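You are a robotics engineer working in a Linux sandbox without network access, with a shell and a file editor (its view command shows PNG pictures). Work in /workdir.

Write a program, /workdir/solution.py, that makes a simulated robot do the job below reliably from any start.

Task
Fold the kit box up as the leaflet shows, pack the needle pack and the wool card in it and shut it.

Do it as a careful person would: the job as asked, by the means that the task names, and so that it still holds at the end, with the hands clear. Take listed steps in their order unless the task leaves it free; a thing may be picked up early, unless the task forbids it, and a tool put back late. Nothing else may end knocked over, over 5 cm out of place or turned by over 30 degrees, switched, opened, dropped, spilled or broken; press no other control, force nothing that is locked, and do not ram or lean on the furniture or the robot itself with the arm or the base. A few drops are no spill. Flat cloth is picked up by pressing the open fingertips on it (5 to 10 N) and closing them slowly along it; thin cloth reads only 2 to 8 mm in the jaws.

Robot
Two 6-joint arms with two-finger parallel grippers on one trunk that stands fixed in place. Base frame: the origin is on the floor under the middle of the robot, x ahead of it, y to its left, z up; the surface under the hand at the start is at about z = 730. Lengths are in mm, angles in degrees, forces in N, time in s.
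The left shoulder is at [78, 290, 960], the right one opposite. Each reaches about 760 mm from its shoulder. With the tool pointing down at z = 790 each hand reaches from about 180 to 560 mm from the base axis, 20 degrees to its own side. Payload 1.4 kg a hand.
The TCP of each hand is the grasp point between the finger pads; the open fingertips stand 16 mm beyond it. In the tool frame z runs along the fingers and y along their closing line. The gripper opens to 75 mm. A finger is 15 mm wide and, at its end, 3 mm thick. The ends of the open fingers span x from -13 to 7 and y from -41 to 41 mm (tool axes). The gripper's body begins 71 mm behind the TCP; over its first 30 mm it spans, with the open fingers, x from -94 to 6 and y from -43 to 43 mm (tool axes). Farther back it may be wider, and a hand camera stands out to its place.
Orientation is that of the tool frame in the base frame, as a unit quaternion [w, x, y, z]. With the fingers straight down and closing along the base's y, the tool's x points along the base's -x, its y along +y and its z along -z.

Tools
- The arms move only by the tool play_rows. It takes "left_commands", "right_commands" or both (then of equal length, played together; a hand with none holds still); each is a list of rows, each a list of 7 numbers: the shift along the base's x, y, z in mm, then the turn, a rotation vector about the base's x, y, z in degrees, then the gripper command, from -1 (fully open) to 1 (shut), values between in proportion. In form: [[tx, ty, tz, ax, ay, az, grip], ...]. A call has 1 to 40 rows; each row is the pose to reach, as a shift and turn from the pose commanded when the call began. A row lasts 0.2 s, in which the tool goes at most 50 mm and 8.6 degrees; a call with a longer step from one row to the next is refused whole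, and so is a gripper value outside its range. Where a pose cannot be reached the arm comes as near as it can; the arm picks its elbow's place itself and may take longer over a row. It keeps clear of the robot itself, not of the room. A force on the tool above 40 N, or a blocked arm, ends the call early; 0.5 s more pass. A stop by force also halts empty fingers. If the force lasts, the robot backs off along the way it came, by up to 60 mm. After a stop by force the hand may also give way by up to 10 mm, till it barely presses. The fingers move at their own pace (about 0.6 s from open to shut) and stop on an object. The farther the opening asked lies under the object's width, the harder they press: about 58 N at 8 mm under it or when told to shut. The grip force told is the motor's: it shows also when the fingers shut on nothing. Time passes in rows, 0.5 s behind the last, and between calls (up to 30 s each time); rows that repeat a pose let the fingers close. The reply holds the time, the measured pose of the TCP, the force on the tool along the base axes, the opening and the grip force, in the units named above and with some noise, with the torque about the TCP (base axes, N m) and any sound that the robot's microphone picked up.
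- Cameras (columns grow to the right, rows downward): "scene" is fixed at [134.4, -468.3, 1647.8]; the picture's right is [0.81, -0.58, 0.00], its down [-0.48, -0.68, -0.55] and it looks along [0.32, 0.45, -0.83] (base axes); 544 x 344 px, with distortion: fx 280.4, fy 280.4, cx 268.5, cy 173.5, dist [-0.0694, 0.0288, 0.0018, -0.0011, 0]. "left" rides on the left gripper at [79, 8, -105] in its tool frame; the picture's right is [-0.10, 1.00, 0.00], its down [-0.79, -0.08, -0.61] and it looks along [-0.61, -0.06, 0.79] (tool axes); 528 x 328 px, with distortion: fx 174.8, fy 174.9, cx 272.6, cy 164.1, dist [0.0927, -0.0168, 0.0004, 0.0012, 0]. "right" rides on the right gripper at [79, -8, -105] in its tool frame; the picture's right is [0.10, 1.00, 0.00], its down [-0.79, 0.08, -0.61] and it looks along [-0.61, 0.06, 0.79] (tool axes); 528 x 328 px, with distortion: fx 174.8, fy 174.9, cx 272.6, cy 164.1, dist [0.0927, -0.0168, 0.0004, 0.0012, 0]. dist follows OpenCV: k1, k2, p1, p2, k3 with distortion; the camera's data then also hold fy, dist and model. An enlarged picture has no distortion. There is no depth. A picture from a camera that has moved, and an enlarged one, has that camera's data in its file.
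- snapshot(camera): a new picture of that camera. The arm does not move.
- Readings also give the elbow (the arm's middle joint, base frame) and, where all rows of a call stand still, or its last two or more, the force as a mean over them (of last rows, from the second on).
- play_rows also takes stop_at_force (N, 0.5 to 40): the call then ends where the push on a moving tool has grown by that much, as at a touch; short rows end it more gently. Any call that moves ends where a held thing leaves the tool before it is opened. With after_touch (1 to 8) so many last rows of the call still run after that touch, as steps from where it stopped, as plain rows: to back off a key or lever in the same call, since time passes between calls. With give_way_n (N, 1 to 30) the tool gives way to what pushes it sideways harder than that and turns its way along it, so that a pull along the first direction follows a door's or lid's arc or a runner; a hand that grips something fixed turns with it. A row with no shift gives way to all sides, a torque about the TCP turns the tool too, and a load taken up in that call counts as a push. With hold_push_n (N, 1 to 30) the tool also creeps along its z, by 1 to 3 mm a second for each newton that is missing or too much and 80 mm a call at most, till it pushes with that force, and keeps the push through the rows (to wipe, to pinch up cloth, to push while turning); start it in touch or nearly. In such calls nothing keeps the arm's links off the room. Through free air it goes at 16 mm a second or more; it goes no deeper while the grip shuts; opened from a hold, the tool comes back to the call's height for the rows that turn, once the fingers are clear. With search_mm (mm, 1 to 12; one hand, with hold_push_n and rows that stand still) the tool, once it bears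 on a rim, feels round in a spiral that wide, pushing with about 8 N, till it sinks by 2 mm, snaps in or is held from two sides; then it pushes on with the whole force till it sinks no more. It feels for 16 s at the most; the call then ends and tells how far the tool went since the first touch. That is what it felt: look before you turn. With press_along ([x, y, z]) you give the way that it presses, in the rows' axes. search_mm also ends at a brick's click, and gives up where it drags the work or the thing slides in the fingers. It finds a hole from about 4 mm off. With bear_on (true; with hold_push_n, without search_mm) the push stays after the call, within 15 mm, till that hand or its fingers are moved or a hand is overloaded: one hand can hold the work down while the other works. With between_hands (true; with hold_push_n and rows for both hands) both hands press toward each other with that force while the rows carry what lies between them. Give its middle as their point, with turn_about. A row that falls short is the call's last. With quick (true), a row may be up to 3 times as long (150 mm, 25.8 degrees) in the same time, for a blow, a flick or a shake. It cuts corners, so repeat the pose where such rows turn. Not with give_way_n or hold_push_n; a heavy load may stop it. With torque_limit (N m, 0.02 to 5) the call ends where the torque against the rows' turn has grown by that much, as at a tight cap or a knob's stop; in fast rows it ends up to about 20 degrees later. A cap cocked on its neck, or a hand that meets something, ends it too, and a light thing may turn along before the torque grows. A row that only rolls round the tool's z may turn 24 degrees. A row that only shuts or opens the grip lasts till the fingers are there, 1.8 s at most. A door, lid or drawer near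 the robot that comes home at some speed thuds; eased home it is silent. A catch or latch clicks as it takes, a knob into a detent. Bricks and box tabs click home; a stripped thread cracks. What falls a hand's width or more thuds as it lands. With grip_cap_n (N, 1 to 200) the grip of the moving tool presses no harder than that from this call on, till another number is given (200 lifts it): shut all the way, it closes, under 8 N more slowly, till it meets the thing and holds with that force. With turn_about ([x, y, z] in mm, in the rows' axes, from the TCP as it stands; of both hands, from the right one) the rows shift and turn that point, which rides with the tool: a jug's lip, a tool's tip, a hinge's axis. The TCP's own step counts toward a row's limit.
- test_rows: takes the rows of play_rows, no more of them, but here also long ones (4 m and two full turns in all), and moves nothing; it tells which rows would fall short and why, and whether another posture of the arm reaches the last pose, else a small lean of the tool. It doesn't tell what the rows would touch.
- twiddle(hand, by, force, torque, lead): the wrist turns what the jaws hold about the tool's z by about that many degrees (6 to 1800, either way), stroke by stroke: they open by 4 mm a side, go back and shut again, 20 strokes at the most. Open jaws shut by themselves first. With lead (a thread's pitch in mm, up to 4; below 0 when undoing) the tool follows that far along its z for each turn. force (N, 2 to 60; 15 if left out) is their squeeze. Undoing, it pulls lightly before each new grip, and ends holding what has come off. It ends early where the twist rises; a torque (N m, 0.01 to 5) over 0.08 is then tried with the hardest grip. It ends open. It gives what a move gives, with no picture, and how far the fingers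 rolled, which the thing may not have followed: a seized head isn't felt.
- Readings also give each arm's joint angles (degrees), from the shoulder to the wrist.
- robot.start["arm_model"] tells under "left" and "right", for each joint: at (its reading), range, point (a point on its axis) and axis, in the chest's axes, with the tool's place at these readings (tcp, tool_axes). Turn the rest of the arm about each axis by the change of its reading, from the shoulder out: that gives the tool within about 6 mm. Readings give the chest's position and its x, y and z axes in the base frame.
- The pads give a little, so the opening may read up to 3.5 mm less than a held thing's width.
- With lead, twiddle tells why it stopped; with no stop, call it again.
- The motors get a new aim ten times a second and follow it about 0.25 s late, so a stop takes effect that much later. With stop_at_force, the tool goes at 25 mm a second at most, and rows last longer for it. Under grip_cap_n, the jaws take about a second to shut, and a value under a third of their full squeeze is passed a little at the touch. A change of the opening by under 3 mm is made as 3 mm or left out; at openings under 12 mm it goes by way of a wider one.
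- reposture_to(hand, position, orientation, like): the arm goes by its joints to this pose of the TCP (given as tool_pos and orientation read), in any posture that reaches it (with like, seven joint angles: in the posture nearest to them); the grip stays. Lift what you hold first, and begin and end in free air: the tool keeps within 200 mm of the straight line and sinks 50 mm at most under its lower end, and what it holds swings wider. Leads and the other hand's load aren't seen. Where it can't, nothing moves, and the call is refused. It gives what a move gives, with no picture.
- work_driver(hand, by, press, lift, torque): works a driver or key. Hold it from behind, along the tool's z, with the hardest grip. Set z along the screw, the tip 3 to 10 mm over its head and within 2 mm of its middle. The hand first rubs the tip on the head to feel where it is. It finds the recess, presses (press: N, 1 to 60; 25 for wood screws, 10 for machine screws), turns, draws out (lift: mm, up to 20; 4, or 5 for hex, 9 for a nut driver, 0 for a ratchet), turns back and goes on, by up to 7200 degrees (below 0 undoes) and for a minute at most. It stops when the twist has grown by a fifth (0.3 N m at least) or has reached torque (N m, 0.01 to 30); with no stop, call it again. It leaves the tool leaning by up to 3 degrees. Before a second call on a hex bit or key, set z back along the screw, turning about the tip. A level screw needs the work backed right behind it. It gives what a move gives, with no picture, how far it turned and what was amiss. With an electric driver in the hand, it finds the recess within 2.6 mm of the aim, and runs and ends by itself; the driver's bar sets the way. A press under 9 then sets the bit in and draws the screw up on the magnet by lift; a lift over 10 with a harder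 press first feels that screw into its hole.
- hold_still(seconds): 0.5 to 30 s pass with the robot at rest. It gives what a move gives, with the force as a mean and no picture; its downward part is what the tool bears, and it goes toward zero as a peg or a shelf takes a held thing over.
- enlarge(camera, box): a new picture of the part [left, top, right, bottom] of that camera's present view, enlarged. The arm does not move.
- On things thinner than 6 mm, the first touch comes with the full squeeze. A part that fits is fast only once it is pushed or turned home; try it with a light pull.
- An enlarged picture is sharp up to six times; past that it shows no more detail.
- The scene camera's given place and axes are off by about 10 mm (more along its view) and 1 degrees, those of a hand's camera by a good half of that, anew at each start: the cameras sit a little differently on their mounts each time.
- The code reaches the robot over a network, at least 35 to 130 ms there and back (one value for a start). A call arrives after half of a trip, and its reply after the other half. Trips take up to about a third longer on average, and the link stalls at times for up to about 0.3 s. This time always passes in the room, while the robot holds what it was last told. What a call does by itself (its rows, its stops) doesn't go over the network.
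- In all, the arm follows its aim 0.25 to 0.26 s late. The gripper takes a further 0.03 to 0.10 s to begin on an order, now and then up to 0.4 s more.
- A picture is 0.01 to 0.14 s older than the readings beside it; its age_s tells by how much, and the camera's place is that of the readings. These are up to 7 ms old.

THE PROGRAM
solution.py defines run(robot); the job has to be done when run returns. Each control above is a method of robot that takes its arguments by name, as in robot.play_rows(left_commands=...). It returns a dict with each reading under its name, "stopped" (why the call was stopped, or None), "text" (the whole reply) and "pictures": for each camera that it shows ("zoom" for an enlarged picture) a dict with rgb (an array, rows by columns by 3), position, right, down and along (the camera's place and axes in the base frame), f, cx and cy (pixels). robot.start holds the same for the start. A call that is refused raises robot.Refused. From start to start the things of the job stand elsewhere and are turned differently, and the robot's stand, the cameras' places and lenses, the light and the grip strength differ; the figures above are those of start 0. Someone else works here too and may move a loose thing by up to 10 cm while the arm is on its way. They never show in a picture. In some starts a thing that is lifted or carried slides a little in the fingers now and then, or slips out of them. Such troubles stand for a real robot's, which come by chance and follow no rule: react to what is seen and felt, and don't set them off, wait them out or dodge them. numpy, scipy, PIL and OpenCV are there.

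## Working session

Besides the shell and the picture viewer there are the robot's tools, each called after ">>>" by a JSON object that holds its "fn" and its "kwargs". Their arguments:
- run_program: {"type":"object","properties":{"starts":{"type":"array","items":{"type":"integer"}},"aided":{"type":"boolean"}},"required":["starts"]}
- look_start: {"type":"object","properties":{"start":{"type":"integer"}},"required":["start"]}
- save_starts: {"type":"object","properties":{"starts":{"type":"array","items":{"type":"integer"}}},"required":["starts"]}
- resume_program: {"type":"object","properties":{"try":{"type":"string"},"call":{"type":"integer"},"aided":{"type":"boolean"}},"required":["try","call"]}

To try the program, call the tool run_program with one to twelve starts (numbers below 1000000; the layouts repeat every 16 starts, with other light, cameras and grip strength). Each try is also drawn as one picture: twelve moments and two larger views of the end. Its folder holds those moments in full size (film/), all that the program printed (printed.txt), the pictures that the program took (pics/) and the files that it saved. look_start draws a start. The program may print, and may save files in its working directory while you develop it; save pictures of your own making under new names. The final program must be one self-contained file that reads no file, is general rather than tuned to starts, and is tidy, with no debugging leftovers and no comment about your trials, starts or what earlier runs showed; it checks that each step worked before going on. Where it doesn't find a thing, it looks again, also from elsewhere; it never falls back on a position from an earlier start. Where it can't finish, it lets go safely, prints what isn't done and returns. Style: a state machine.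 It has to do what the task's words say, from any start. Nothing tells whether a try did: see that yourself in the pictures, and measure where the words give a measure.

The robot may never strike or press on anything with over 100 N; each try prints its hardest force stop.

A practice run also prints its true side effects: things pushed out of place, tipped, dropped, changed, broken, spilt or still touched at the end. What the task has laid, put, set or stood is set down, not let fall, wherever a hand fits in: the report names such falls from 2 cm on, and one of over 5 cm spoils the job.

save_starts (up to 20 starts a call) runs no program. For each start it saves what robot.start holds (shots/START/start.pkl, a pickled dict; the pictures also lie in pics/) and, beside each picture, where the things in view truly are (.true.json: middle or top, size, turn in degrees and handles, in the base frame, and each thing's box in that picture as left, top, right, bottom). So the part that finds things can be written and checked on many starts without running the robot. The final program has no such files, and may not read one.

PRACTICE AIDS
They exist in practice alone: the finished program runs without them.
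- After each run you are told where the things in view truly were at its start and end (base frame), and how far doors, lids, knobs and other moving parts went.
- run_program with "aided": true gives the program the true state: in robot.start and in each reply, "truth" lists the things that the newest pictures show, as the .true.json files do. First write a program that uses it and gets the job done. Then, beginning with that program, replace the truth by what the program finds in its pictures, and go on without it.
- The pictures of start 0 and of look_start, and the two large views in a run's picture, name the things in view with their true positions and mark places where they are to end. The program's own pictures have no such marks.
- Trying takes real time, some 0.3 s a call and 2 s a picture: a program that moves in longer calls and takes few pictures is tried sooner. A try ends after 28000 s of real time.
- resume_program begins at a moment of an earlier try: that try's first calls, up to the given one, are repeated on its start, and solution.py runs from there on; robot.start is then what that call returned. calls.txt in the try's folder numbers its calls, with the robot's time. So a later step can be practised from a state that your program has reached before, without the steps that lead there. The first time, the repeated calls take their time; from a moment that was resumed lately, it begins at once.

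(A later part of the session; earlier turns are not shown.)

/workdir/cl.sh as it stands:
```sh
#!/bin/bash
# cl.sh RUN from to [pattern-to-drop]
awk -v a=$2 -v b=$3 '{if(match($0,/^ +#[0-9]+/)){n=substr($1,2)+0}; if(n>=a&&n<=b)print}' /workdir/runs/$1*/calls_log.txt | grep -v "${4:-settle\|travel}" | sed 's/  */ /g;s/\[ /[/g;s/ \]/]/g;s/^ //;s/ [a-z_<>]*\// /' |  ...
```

```bash
cd /workdir; wc -l src/*.py; cat go.sh; cat lk.sh; cat src/f_fold.py
```

```text
   193 src/a_geom.py
   233 src/b_arm.py
   172 src/c_box.py
   343 src/d_see.py
   115 src/dev.py
   176 src/e_move.py
   461 src/f_fold.py
   404 src/g_job.py
  2097 total
#!/bin/bash
# go.sh [extra python line]: build the dev program
cd /workdir; cat src/[a-g]_*.py src/dev.py > solution.py; echo "$1" >> solution.py; python3 -m py_compile solution.py
# lk.sh RUN from to : calls without the holder
./cl.sh $1 $2 $3 | sed -E 's/ ?[lr]\[[-0-9. ]*\] m\[[-0-9. ]*\] w0 F(1|2)[0-9] L[0-9]+//; s/\| \[[-0-9, ]*\] [-0-9.]* t0//; s/ [a-z_]*:/ /'


# ---------------------------------------------------------------- handling the card

def astride(crease, roll, tilt, camera_side):
    """The tool with its jaws across a crease, leant out over the flap by roll and along the crease by tilt."""
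    along = np.cross(Z, crease.out)
    return turn(along * roll) @ leaning(along * np.sign(along @ camera_side), tilt)


class Stroke:
    """One finger stands on the card inside a crease; the other takes the flap's edge and rolls it over.

    A low flap only comes up part of the way. A high one is then squeezed on to the peak angle.
    """

    def __init__(self, flap, side, tilt, roll, peak, widest):
        length, start = flap.length, max(flap.angle, 0)
        self.flap, self.side, self.tilt, self.low = flap, side, tilt, start < 18
        self.load, self.cap = (23, 15) if self.low else (23, 13)
        self.foot = min(length, (64 if start < 25 else 61) - length * cosd(max(0, start - 3)), 10 + start, widest)
        roll, first = min(roll, asind((length - 9) / self.foot)), -3 if self.low else 0
        squeeze, self.way = 14 if self.low else 9, []
        for angle in np.linspace(first, roll, int((roll - first) / 7) + 2):
            rise = min(length, length * sind(start) + self.foot * sind(angle))
            span = np.sqrt(length ** 2 - rise ** 2) + self.foot * cosd(angle) + 1.5
            self.way.append(self.stand(angle, span).but(width=span - squeeze))
        self.span = self.way[0].width + squeeze
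        self.opened = self.stand(first, min(OPEN, self.span + 13))
        self.released = self.stand(roll, OPEN)
        self.clear = self.stand(min(roll, 25), OPEN).but(55 * Z, force=(0, 0, 0))
        self.peak, self.closing = roll + asind(rise / length), []
        if rise > length * sind(55):
            self.peak = min(peak, roll + 94 + asind((self.foot * cosd(roll) - 2.4) / length))
            last = (self.foot * sind(self.peak) + 1.5 + 3 * sind(roll) * cosd(self.peak)) / sind(self.peak - roll)
            self.closing = [self.stand(roll, width) for width in np.linspace(self.way[-1].width, last, 3)[1:]]
        self.roll = roll

    def stand(self, roll, width):
        R, inward = astride(self.flap, -roll, self.tilt, self.side), -self.flap.out
        return Aim(self.flap.point + self.foot * inward + (CARD / 2 + 3 * sind(max(roll, 0))) * Z, R, width,
                   fingertip(R, inward, width, self.tilt), -self.load * Z)


def sweeping(flap, R, angle, moment):
    """The back of the shut fingers on a standing flap: on its edge till it is upright, and then on its face."""
    point, radius = fingertip(R, -flap.out, 7), flap.length - 11
    if angle < 90:
        point, radius = fingertip(R, -flap.out, 10) - 11 * Z, flap.length
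    return Aim(flap.face(angle, radius), R, 0, point, moment / radius * flap.normal(angle))


def along_flap(flap, side, slope, depth):
    """The shut fingers on a flap of this slope, so deep from its edge."""
    return Aim(flap.at(slope, flap.length - depth), astride(flap, 90 - slope, 0, side), 0)


def pull_way(box, shift, depth, slope):
    """Holding the inner wall, draw the front wall up against the ears."""
    way, start = [], box.angles["front wall"]
    for t in np.linspace(0, 1, 13)[1:]:
        angle = start + (90 - start) * t
        folded = box.but({"front wall": angle})
        inner, wall = folded.flap("inner wall", shift), folded.flap("front wall")
        R = astride(inner, (90 - slope) * (1 - t) - 10 * t, 0, -box.away)
        way.append(Aim(inner.point, R, 0, TIP + (inner.length - depth) * Z,
                       (0.5 + 4.3 * t) * wall.normal(angle) - 3.5 * (1 - t) * wall.radial(angle)))
    return way


def carry_way(box, shift):
    """With one open finger, bring the front wall upright and the inner wall over the ears."""
    rest, top, inner = (box.angles[name] for name in FRONT)
    way = []
    for wall, more_top, more_inner, push in ((rest, 0, 0, 0), (65, 3, 2, 1), (78, 8, 4, 2), (88, 15, 8, 2.5),
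                                             (88, 25, 15, 3), (88, 41, 25, 3.5), (88, 90, 90, 4)):
        angles = wall, min(top + more_top, 92), min(inner + more_inner, max(inner, 50))
        flap = box.but(dict(zip(FRONT, angles))).flap("inner wall", shift)
        R = astride(flap, 40, 0, -box.away)
        way.append(Aim(flap.face(flap.angle, 28), R, 46, fingertip(R, box.back, 48), push * flap.normal(flap.angle)))
    return way


def lid_push(box, back_wall, lid, push=0.0, pull=0.0):
    """The shut fingertips on the outside of the lid, at these angles of the back wall and of the lid."""
    flap = box.but({"back wall": back_wall, "lid": lid}).flap("lid")
    R = astride(flap, max(114 - flap.angle, 15), 0, -box.away)
    return Aim(flap.face(flap.angle, 65), R, 0, fingertip(R, -flap.out, 5),
               push * flap.normal(flap.angle) + pull * flap.radial(flap.angle))


def cup(box, lean, depth=None, out=0.0, force=(0, 0, 0), width=13):
    """The jaws astride the top of the front wall, so that the inner finger is a ramp for the lid's flap."""
    R, depth = leaning(-box.away, lean, -box.back), depth or width * sind(lean)
    return Aim(box.place(0, -78 - out, 54 - depth), R, width, fingertip(R, -box.back, width), force)


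class Folder(Mover):
    """The handgrips that fold the box. Each leaves in the model the angles that it should have made."""

    @property
    def lid_hand(self):
        return "left" if self.box.back[1] > 0 else "right"

    @property
    def front_hand(self):
        return other(self.lid_hand)

    def press(self, hand, aim, force, yielding=False):
        """Come down on the card and bear on it."""
        self.travel(hand, aim.but(8 * Z), yielding)
        self.settle(hand, within=2)
        self.move(hand, aim.but(-3 * Z), aim.but(force=-force * Z), stride=6)

    def hold(self, hand, places, work, force):
        """Hold the box down at one of these places, as far as may be from the other hand's work."""
        arm, busy, options = self.arms[hand], np.vstack([bulk(other(hand), aim) for aim in work]), []
        for place, side, lean in product(places, range(-90, 91, 30), (0, 15, 30, 42)):
            R = leaning(heading(bearing(arm_foot(hand) - place) + side), lean)
            aim = Aim(place, R, 0, fingertip(R, X, 0, lean))
            loaded = aim.but(force=-force * Z)
            room = arm.room([loaded, aim.but(80 * Z)])
            if room > 3:
                walls = self.box.standing[self.box.standing[:, 2] > place[2] + 6]
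                options.append((min(gap(bulk(hand, aim), busy), 60) + 0.3 * min(room, 30)
                                + 3 * min(clearance(hand, aim, walls), 8) - 0.1 * lean - 3 * arm.bearable(loaded)[2], aim))
        self.press(hand, best(options, "hold the box down"), force, yielding=True)

    def work(self, hand, *aims, stride=10, swing=6, **options):
        """Move one hand while the other, which holds the box down, takes up its push."""
        hold, path = self.arms[other(hand)].aim, self.arms[hand].path(aims, stride, swing)
        counter = [hold.but(force=(*-0.7 * aim.force[:2], hold.force[2])) for aim in path]
        self.move_both({hand: path, other(hand): counter}, stride=50, swing=9, **options)

    def slide(self, goal, load=14):
        """Bear on the card with both hands, and slide it to another place. The fingers slip by about a tenth."""
        stages, ways = [self.box.toward(goal, share) for share in np.linspace(0, 1.12, 5)], {}
        front = (-30, 0, 25) if self.box.angles["front wall"] > 10 else (-130, -90, -50, -10)
        for hand, spots in ((self.front_hand, front), (self.lid_hand, (230, 195, 160))):
            options = []
            for spot, across, side, lean in product(spots, (0, -35), range(-90, 91, 30), (0, 15, 30)):
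                places = [box.place(across, spot, CARD) for box in stages]
                R = leaning(heading(bearing(arm_foot(hand) - places[2]) + side), lean)
                way = [Aim(place, R, 0, fingertip(R, X, 0, lean)) for place in places]
                room = self.arms[hand].room([aim.but(lift * Z) for aim in way[::2] for lift in (-20, 60)])
                if room > 3:
                    free = min(clearance(hand, aim, box.standing) for aim, box in zip(way[::2], stages[::2]))
                    apart = [gap(bulk(hand, a), bulk(other(hand), b)) for a, b in zip(way, ways.get(other(hand), ()))]
                    options.append((min(room, 25) + 3 * min(free, 8) + min([50, *apart]) + 0.1 * abs(spot - 80)
                                    + 0.2 * across - 0.05 * abs(side) - 0.1 * lean, way))
            ways[hand] = best(options, "slide the box")
        for hand, way in ways.items():
            self.press(hand, way[0], load)
        pull = {hand: 0.3 * load * unit(way[-1].place - way[0].place + 1e-3 * X) for hand, way in ways.items()}
        self.move_both({hand: [aim.but(force=pull[hand] - load * Z) for aim in way[1:]] for hand, way in ways.items()},
                       stride=10)
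        for _ in range(4):
            lags = {hand: (way[-1].place - self.arms[hand].place(way[-1].point)) * (1, 1, 0)
                    for hand, way in ways.items()}
            if all(lags[hand] @ unit(pull[hand]) < 4 for hand in HANDS):
                break
            for hand, lag in lags.items():
                pull[hand] += lag / max(8, np.linalg.norm(lag) / 1.2)
            self.move_both({hand: [way[-1].but(force=pull[hand] - load * Z)] for hand, way in ways.items()})
        for arm in self.arms.values():
            arm.rest()
        self.move_both({hand: [arm.aim, arm.aim.but(20 * Z)] for hand, arm in self.arms.items()})
        self.box = goal

    def plan_stroke(self, name, hands, spots, peak, widest):
        """The hand and the stroke that fold a crease farthest within the arms' limits."""
        options = []
        for spot in spots:
            flap = self.box.flap(name, spot)
            along = np.cross(Z, flap.out)
            others = self.box.standing[np.linalg.norm(np.cross(self.box.standing - flap.point, along), axis=1) > 83]
            rolls = (45, 39, 33, 28) if flap.angle >= 27 else (33, 28)
            for hand, facing, tilt, roll in product(hands, (1, -1), (0, 15, 28), rolls):
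                arm, stroke = self.arms[hand], Stroke(flap, facing * along, tilt, roll, peak, widest)
                loaded = [stroke.opened, stroke.way[len(stroke.way) // 2], stroke.way[-1], stroke.released]
                free = [stroke.opened.but(55 * Z, force=(0, 0, 0)), stroke.clear]
                if stroke.closing and stroke.roll > peak - 95:
                    continue
                if min(arm.joints(aim)[1] for aim in loaded + free) > 0:
                    room, load = arm.room(loaded + free), min(-arm.bearable(aim)[2] for aim in loaded)
                    free_way = min(clearance(hand, aim, others) for aim in (stroke.opened, stroke.released))
                    options.append((8 * min(room, 4) + 0.1 * min(room, 20) + stroke.roll + 0.5 * stroke.peak
                                    - 0.2 * tilt + 2 * load + 2 * min(free_way, 5), (hand, stroke)))
        return best(options, f"fold the {name}")

    def stroke(self, name, hands, spots, peak, widest=np.inf):
        """Fold a level crease by one stroke. Gives the hand."""
        hand, stroke = self.plan_stroke(name, hands, spots, peak, widest)
        opened, way, released, touching = stroke.opened, stroke.way, stroke.released, []
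        if stroke.low:
            opened, way[0] = (aim.about(aim.point * (1, 0, 1)) for aim in (opened, way[0]))
            touching = [way[0].but(width=stroke.span, force=0.5 * way[0].force), way[0].but(width=stroke.span)]
        self.park(other(hand))
        self.approach(hand, opened.but(6 * Z, force=(0, 0, 0)), within=1.2)
        self.move(hand, opened.but(-3 * Z, force=(0, 0, 0)), opened.but(force=opened.force / 3), stride=9)
        for aim in (opened.but(force=opened.force / 2), *touching) if stroke.low else [opened]:
            self.move(hand, aim, grip_cap_n=stroke.cap)
        for first in range(-1, len(way), 2):
            self.move(hand, *way[max(first, 0):first + 2], swing=2.5, grip_cap_n=stroke.cap)
        for aim in stroke.closing:
            self.move(hand, aim, swing=8, grip_cap_n=24)
        self.wait(3 if stroke.closing else 1)
        self.move(hand, released.but(force=0.55 * released.force))
        self.move(hand, released.but(force=-2 * Z))
        self.move(hand, released.but(8 * Z, force=(0, 0, 0)), stroke.clear)
        self.box = self.box.but({name: max(self.box.angles[name], springback(stroke.peak))})
        return hand

    def sweep_side(self, name, force):
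        """Turn a half raised side over onto the floor and press it there, so that it springs back upright."""
        box, options = self.box, []
        for hand, along, facing, tilt in product(HANDS, (-25, 0, 25), (1, -1), (0, 12, 24)):
            arm, flap = self.arms[hand], box.flap(name, along * box.back)
            R = astride(flap, 0, tilt, facing * box.back)
            way = [sweeping(flap, R, angle, min(4 * (angle - flap.angle), 35 + 1.65 * angle))
                   for angle in np.linspace(flap.angle, 140, 14)]
            before = way[0].but(14 * flap.out)
            pressed = sweeping(flap, R, 148, 0).but(force=-force * (Z + 0.22 * flap.out))
            if min(arm.joints(aim)[1] for aim in (before.but(50 * Z), pressed)) > 3:
                score = min(arm.room([before, *way[::4], pressed]), 12) - 3 * arm.bearable(pressed)[2] - 0.3 * tilt
                options.append((score + 0.05 * along * (1 if hand == self.lid_hand else -1),
                                (hand, flap, before, way, pressed)))
        hand, flap, before, way, pressed = best(options, f"fold the {name}")
        self.travel(hand, self.above(hand, before))
        self.hold(other(hand), [box.place(0, -150 if hand == self.lid_hand else 160, CARD)], way[::4], 12)
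        self.approach(hand, before)
        for part in (way[:5], way[5:10], way[10:], [pressed]):
            self.move(hand, *part, stride=10)
        self.wait(4)
        self.box = box.but({name: 90, **{ear: -22 for ear in CREASES if PANELS[ear][0] == name}})
        back = [sweeping(flap, before.R, angle, 3 * (angle - 88)) for angle in (140, 125, 110, 95, 88)]
        self.move(hand, *back, back[-1].but(14 * flap.out), stride=15)
        self.lift(hand, 40)
        self.lift(other(hand), 40)
        return hand

    def ear_way(self, hand, name, peak):
        """The poses that take an ear from above and turn it in, with the camera on the side that suits the arm."""
        side, start = PANELS[name][0], self.box.angles[name]
        box = self.box.but({side: np.clip(self.box.angles[side], 80, 89)})
        crease, axis = box.crease(name), box.crease(side).radial(box.angles[side])
        options = []
        for ahead, (facing, radius) in product(range(0, 61, 10), ((-1, 43), (1, 47))):
            way = [Aim(crease.at(angle, radius) + 6 * axis, tool_axes(-axis, facing * crease.radial(angle)), 0)
                   for angle in np.linspace(start + ahead, peak, 16)]
            aside = max(0, crease.length * sind(ahead) - 22)
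            way.insert(0, way[0].but(-aside * crease.normal(start + ahead), width=min(40 + ahead, OPEN)))
            options.append((min(self.arms[hand].room(way), 4), way))
        return best(options, f"fold the {name}")

    def fold_ear(self, hand, name, peak):
        way = self.ear_way(hand, name, peak)
        self.approach(hand, way[0].but(-28 * way[0].R[:, 2]))
        self.move(hand, way[0], stride=14)
        self.move(hand, way[1].but(width=12))
        if self.grip(hand, 0, cap=30) > 1:
            self.move(hand, *way[1:], swing=8)
            self.wait(5)
            turned = [np.linalg.norm(rotvec(aim.R @ way[-1].R.T)) for aim in way]
            self.move(hand, *[aim for aim, angle in zip(way[:0:-1], turned[:0:-1]) if angle < 68], swing=8)
            self.box = self.box.but({name: springback(peak)})
        self.let_go(hand, 20, 35)

    def pull_front(self, hand):
        """Take the lifted inner wall by its faces, and with it bend the front wall up."""
        box, arm, shift = self.box, self.arms[hand], -20 * self.box.away
        flap = box.flap("inner wall", shift)
        slope = min(flap.angle + 30, 90)
        edge, along = flap.face(flap.angle, flap.length), flap.radial(slope)
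        overlap = min(max(20 - flap.length + (edge - flap.point) @ along, 15),
                      (edge[2] - TABLE - 10 * cosd(slope)) / sind(slope))
        width = overlap * np.tan(np.radians(slope - flap.angle)) + 21
        first = along_flap(flap, -box.away, slope, 0).but(
            place=edge - overlap * along + (width / 2 - 7) * flap.normal(slope), width=width)
        before = first.but((overlap + 8) * along)
        self.travel(hand, self.above(hand, before))
        self.hold(other(hand), [box.place(x, 45, CARD) for x in (-15, 0, 15)], pull_way(box, shift, 20, slope), 15)
        self.approach(hand, before)
        self.move(hand, first, stride=12)
        self.settle(hand, within=2.5)
        if self.grip(hand, 0, cap=20) > 1:
            depth = overlap
            if arm.width < 5:
                depth = np.clip(flap.length - (arm.place()[2] - flap.point[2]) / sind(slope), overlap - 4, overlap + 12)
            self.move(hand, along_flap(flap, -box.away, slope, depth), stride=10, grip_cap_n=200)
            way = pull_way(box, shift, depth, slope)
            for part in (way[:4], way[4:8], way[8:]):
                self.move(hand, *part, stride=12)
            self.wait(4)
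            self.move(hand, *[aim.but(force=aim.force * k) for aim, k in zip(way[10:5:-1], (0.7, 0.5, 0.3, 0.1, 0))])
            self.box = box.but({"front wall": 49, "inner wall": 26})
        self.let_go(hand, 36)
        self.lift(other(hand), 70)

    def bend_wall_top(self, hand):
        """Clamp the inner wall and the wall top together, and bend the crease below them.

        A clamp that has caught the front wall too is dragged along by it, and is then set again less deep.
        """
        box, arm = self.box, self.arms[hand]
        wall, slope = box.flap("front wall", -5 * box.away), box.angles["front wall"] + box.angles["wall top"]
        slope += 0.87 * box.angles["inner wall"]
        angles = np.linspace(slope, wall.angle + 81, 4)[1:]

        def clamp(angle, short, width=0, down=0):
            R = astride(wall, 90 - angle, 15, -box.away)
            return Aim(wall.at(wall.angle, wall.length), R, width, TIP + short * Z, -down * Z)

        def bends(short):
            for angle in angles:
                self.move(hand, clamp(angle, short, down=4))
                if -arm.miss()[0] @ box.back > 13:
                    return False
            return True

        before = clamp(slope, 0, 28).but(66 * wall.radial(slope))
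        self.travel(hand, self.above(hand, before))
        self.hold(other(hand), [box.place(0, 170, CARD)], [clamp(angle, 0) for angle in angles], 15)
        self.approach(hand, before)
        for short in (0, 2.5, 5, 7.5):
            self.move(hand, clamp(slope, short, 28), stride=15)
            self.settle(hand, within=1.2)
            if self.grip(hand, 0, cap=40) < 1:
                break
            if bends(short):
                self.wait(2)
                self.move(hand, clamp(wall.angle + 51, short, down=1))
                self.box = box.but({"front wall": wall.angle - 7, "wall top": 41, "inner wall": 16})
                break
            self.move(hand, clamp(slope + 10, short))
            self.grip(hand, 28)
        self.let_go(hand, 26, 65)
        self.lift(other(hand), 40)

    def lock_front(self, hand):
        """Carry the inner wall over the ears, and squeeze it against the front wall till its tabs drop in.

        Where the tabs stick on the floor, the jaws take it again lower down.
        """
        box, shift = self.box, -20 * self.box.away
        way, wall = carry_way(box, shift), box.flap("front wall", shift)

        def squeeze(height, width, lean=0, push=0.0, down=0.0):
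            R = astride(wall, lean, 0, -box.away)
            return Aim(wall.face(90, height - CARD / 2), R, width, fingertip(R, -box.back, width),
                       push * box.back - down * Z)

        before = way[0].but(-15 * box.back)
        self.travel(hand, self.above(hand, before))
        self.hold(other(hand), [box.place(x, 50, CARD) for x in (-15, 0, 15)], [*way, squeeze(12, 20)], 16)
        self.approach(hand, before)
        for aim in way:
            self.work(hand, aim)
        steps = [(32, 50, 28, 4.5, 1.5), (30, 47, 15, 4.5, 1.8), (24, 43, 4, 4, 2.5), (17, 37, 0, 3, 3.5),
                 (12, 29, 0, 2, 4), (11, 20, 0, 2, 3)]
        for _ in range(4):
            for step in steps:
                self.work(hand, squeeze(*step), grip_cap_n=25)
            self.work(hand, squeeze(9, 10, push=1, down=1).but(width=0), grip_cap_n=200)
            self.wait(1)
            self.work(hand, squeeze(9, 10, push=1, down=3).but(width=0), grip_cap_n=5)
            self.wait(1)
            if self.arms[hand].width < 11.5:
                break
            steps = [(14, 34, 0, 2.5, 0), (7, 34, 0, 2.5, 2.5), (7, 22, 0, 2, 2.5)]
        self.work(hand, squeeze(11, 10).but(width=30), grip_cap_n=200)
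        self.box = box.but(LOCKED)
        self.let_go(hand, 30, 65)
        self.lift(other(hand), 70)

    def press_wall_top(self, hand, across, force):
        self.press(hand, Aim(self.box.place(across, -70, 56), leaning(-self.box.back, 0), 0), force)
        self.wait(1)
        self.lift(hand)

    def lift_lid(self, hand):
        """Raise the lid by its near wing, so that the back wall's crease begins to give."""
        box, name, way = self.box, self.box.pair("lid wing")[1], []
        start, lid = box.angles["back wall"], box.angles["lid"]
        for angle in np.linspace(start, 44, 8):
            raised = box.but({"back wall": angle, "lid": lid + min((angle - start) / 2, 8), name: 90})
            flap = raised.flap("lid")
            along, normal = flap.radial(flap.angle), flap.normal(flap.angle)
            way.append(Aim(raised.crease(name).point + 10 * along + 22 * normal,
                           tool_axes(-normal * cosd(22) - along * sind(22), along), 0))
        before = way[0].but(-32 * way[0].R[:, 2], width=26)
        self.travel(hand, self.above(hand, before))
        self.hold(other(hand), [box.place(x, -35, CARD) for x in (-15, 0, 15, 30)], way, 12)
        self.approach(hand, before)
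        self.move(hand, way[0].but(width=26))
        if self.grip(hand, 0, cap=30) > 1:
            self.move(hand, *way)
            self.wait(2)
            self.move(hand, *way[6:2:-1])
            self.box = box.but({"back wall": 12})
        self.let_go(hand, 22, 45)
        self.lift(other(hand), 70)

    def sweep_lid(self, hand):
        """With the back of the shut fingers under the lid's end, bend the back wall upright."""
        box, way = self.box, []
        start, lid = box.angles["back wall"], box.angles["lid"]
        R = astride(box.flap("lid"), 48, 0, -box.away)
        for angle in np.linspace(start, 91, 8):
            flap = box.but({"back wall": angle, "lid": lid + min(9, (angle - start) / 3)}).flap("lid", -15 * box.away)
            force = (min((angle - start) / 20, 1.3) * flap.normal(flap.angle)
                     - np.clip((55 - flap.angle) / 10, 0, 2) * flap.radial(flap.angle))
            way.append(Aim(flap.face(flap.angle, 143) - 20 * flap.radial(max(62, flap.angle)), R, 0,
                           fingertip(R, -box.back, 6), force))
        before = way[0].but(25 * box.back, force=(0, 0, 0))
        self.travel(hand, self.above(hand, before))
        self.hold(other(hand), [box.place(x, -10, CARD) for x in (-15, 0, 15)], way, 12)
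        self.approach(hand, before)
        self.work(hand, *way, stride=25)
        self.wait(4)
        self.work(hand, *[aim.but(force=0.3 * aim.force) for aim in way[:1:-1]], stride=25)
        self.move(hand, self.arms[hand].aim.but(40 * box.back, force=(0, 0, 0)))
        self.box = box.but({"back wall": 42})
        self.lift(other(hand), 70)

    def shut_lid(self, hand):
        """Push the lid over while the other hand holds the front wall and leads the flap in behind it."""
        box, guide = self.box, other(hand)
        rest, lid = box.angles["back wall"] + 4, box.angles["lid"]
        first = lid_push(box, rest, lid)

        def step(aim, lean, down):
            counter = 1.2 * box.back - down * Z - 0.8 * aim.force * (1, 1, 0)
            self.move_both({hand: [aim], guide: [cup(box, lean, force=counter)]}, stride=12)

        self.travel(hand, first.but(30 * box.back - 70 * first.R[:, 2]))
        self.move(hand, first.but(30 * box.back))
        self.travel(guide, cup(box, 42, 5.7, 12))
        self.settle(guide, hand, within=1.2)
        self.move(guide, cup(box, 42, 5.7, -2.5), stride=8, grip_cap_n=200)
        self.move(guide, cup(box, 42, 10, -2))
        self.move(guide, cup(box, 42, force=1.2 * box.back - 10 * Z))
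        self.move(hand, first)
        for wall, angle, push, pull, lean, down in (
                (62, 3, 0.7, 0, 42, 10), (88, 12, 1.9, 0, 42, 10), (90, 25, 2, 0.6, 42, 10), (90, 38, 2, 1.1, 42, 10),
                (90, 50, 2.2, 1.2, 42, 7), (90, 62, 2.6, 1.2, 42, 7), (90, 63, 3.5, 1, 32, 5), (90, 66, 7, 1, 20, 4),
                (90, 72, 13, 0, 20, 3), (90, 78, 13, -1, 23, 2), (90, 82, 11, -1, 28, 2), (90, 84, 6, -1, 47, 0)):
            step(lid_push(box, max(wall, rest), max(angle, lid), push, pull), lean, down)
        ramp = self.arms[guide].aim
        self.move(guide, ramp.but(-35 * ramp.R[:, 2], force=(0, 0, 0)))
        self.move(hand, lid_push(box, 90, 89, 6))
        self.wait(2)
        self.box = box.but(SHUT)
        self.lift(hand, 50)

    def press_lid(self, hand):
        self.approach(hand, lid_push(self.box, self.box.angles["back wall"], self.box.angles["lid"] - 8))
        self.move(hand, lid_push(self.box, 90, 89, 10))
        self.wait(2)
        self.box = self.box.but(SHUT)
        self.lift(hand, 50)
```

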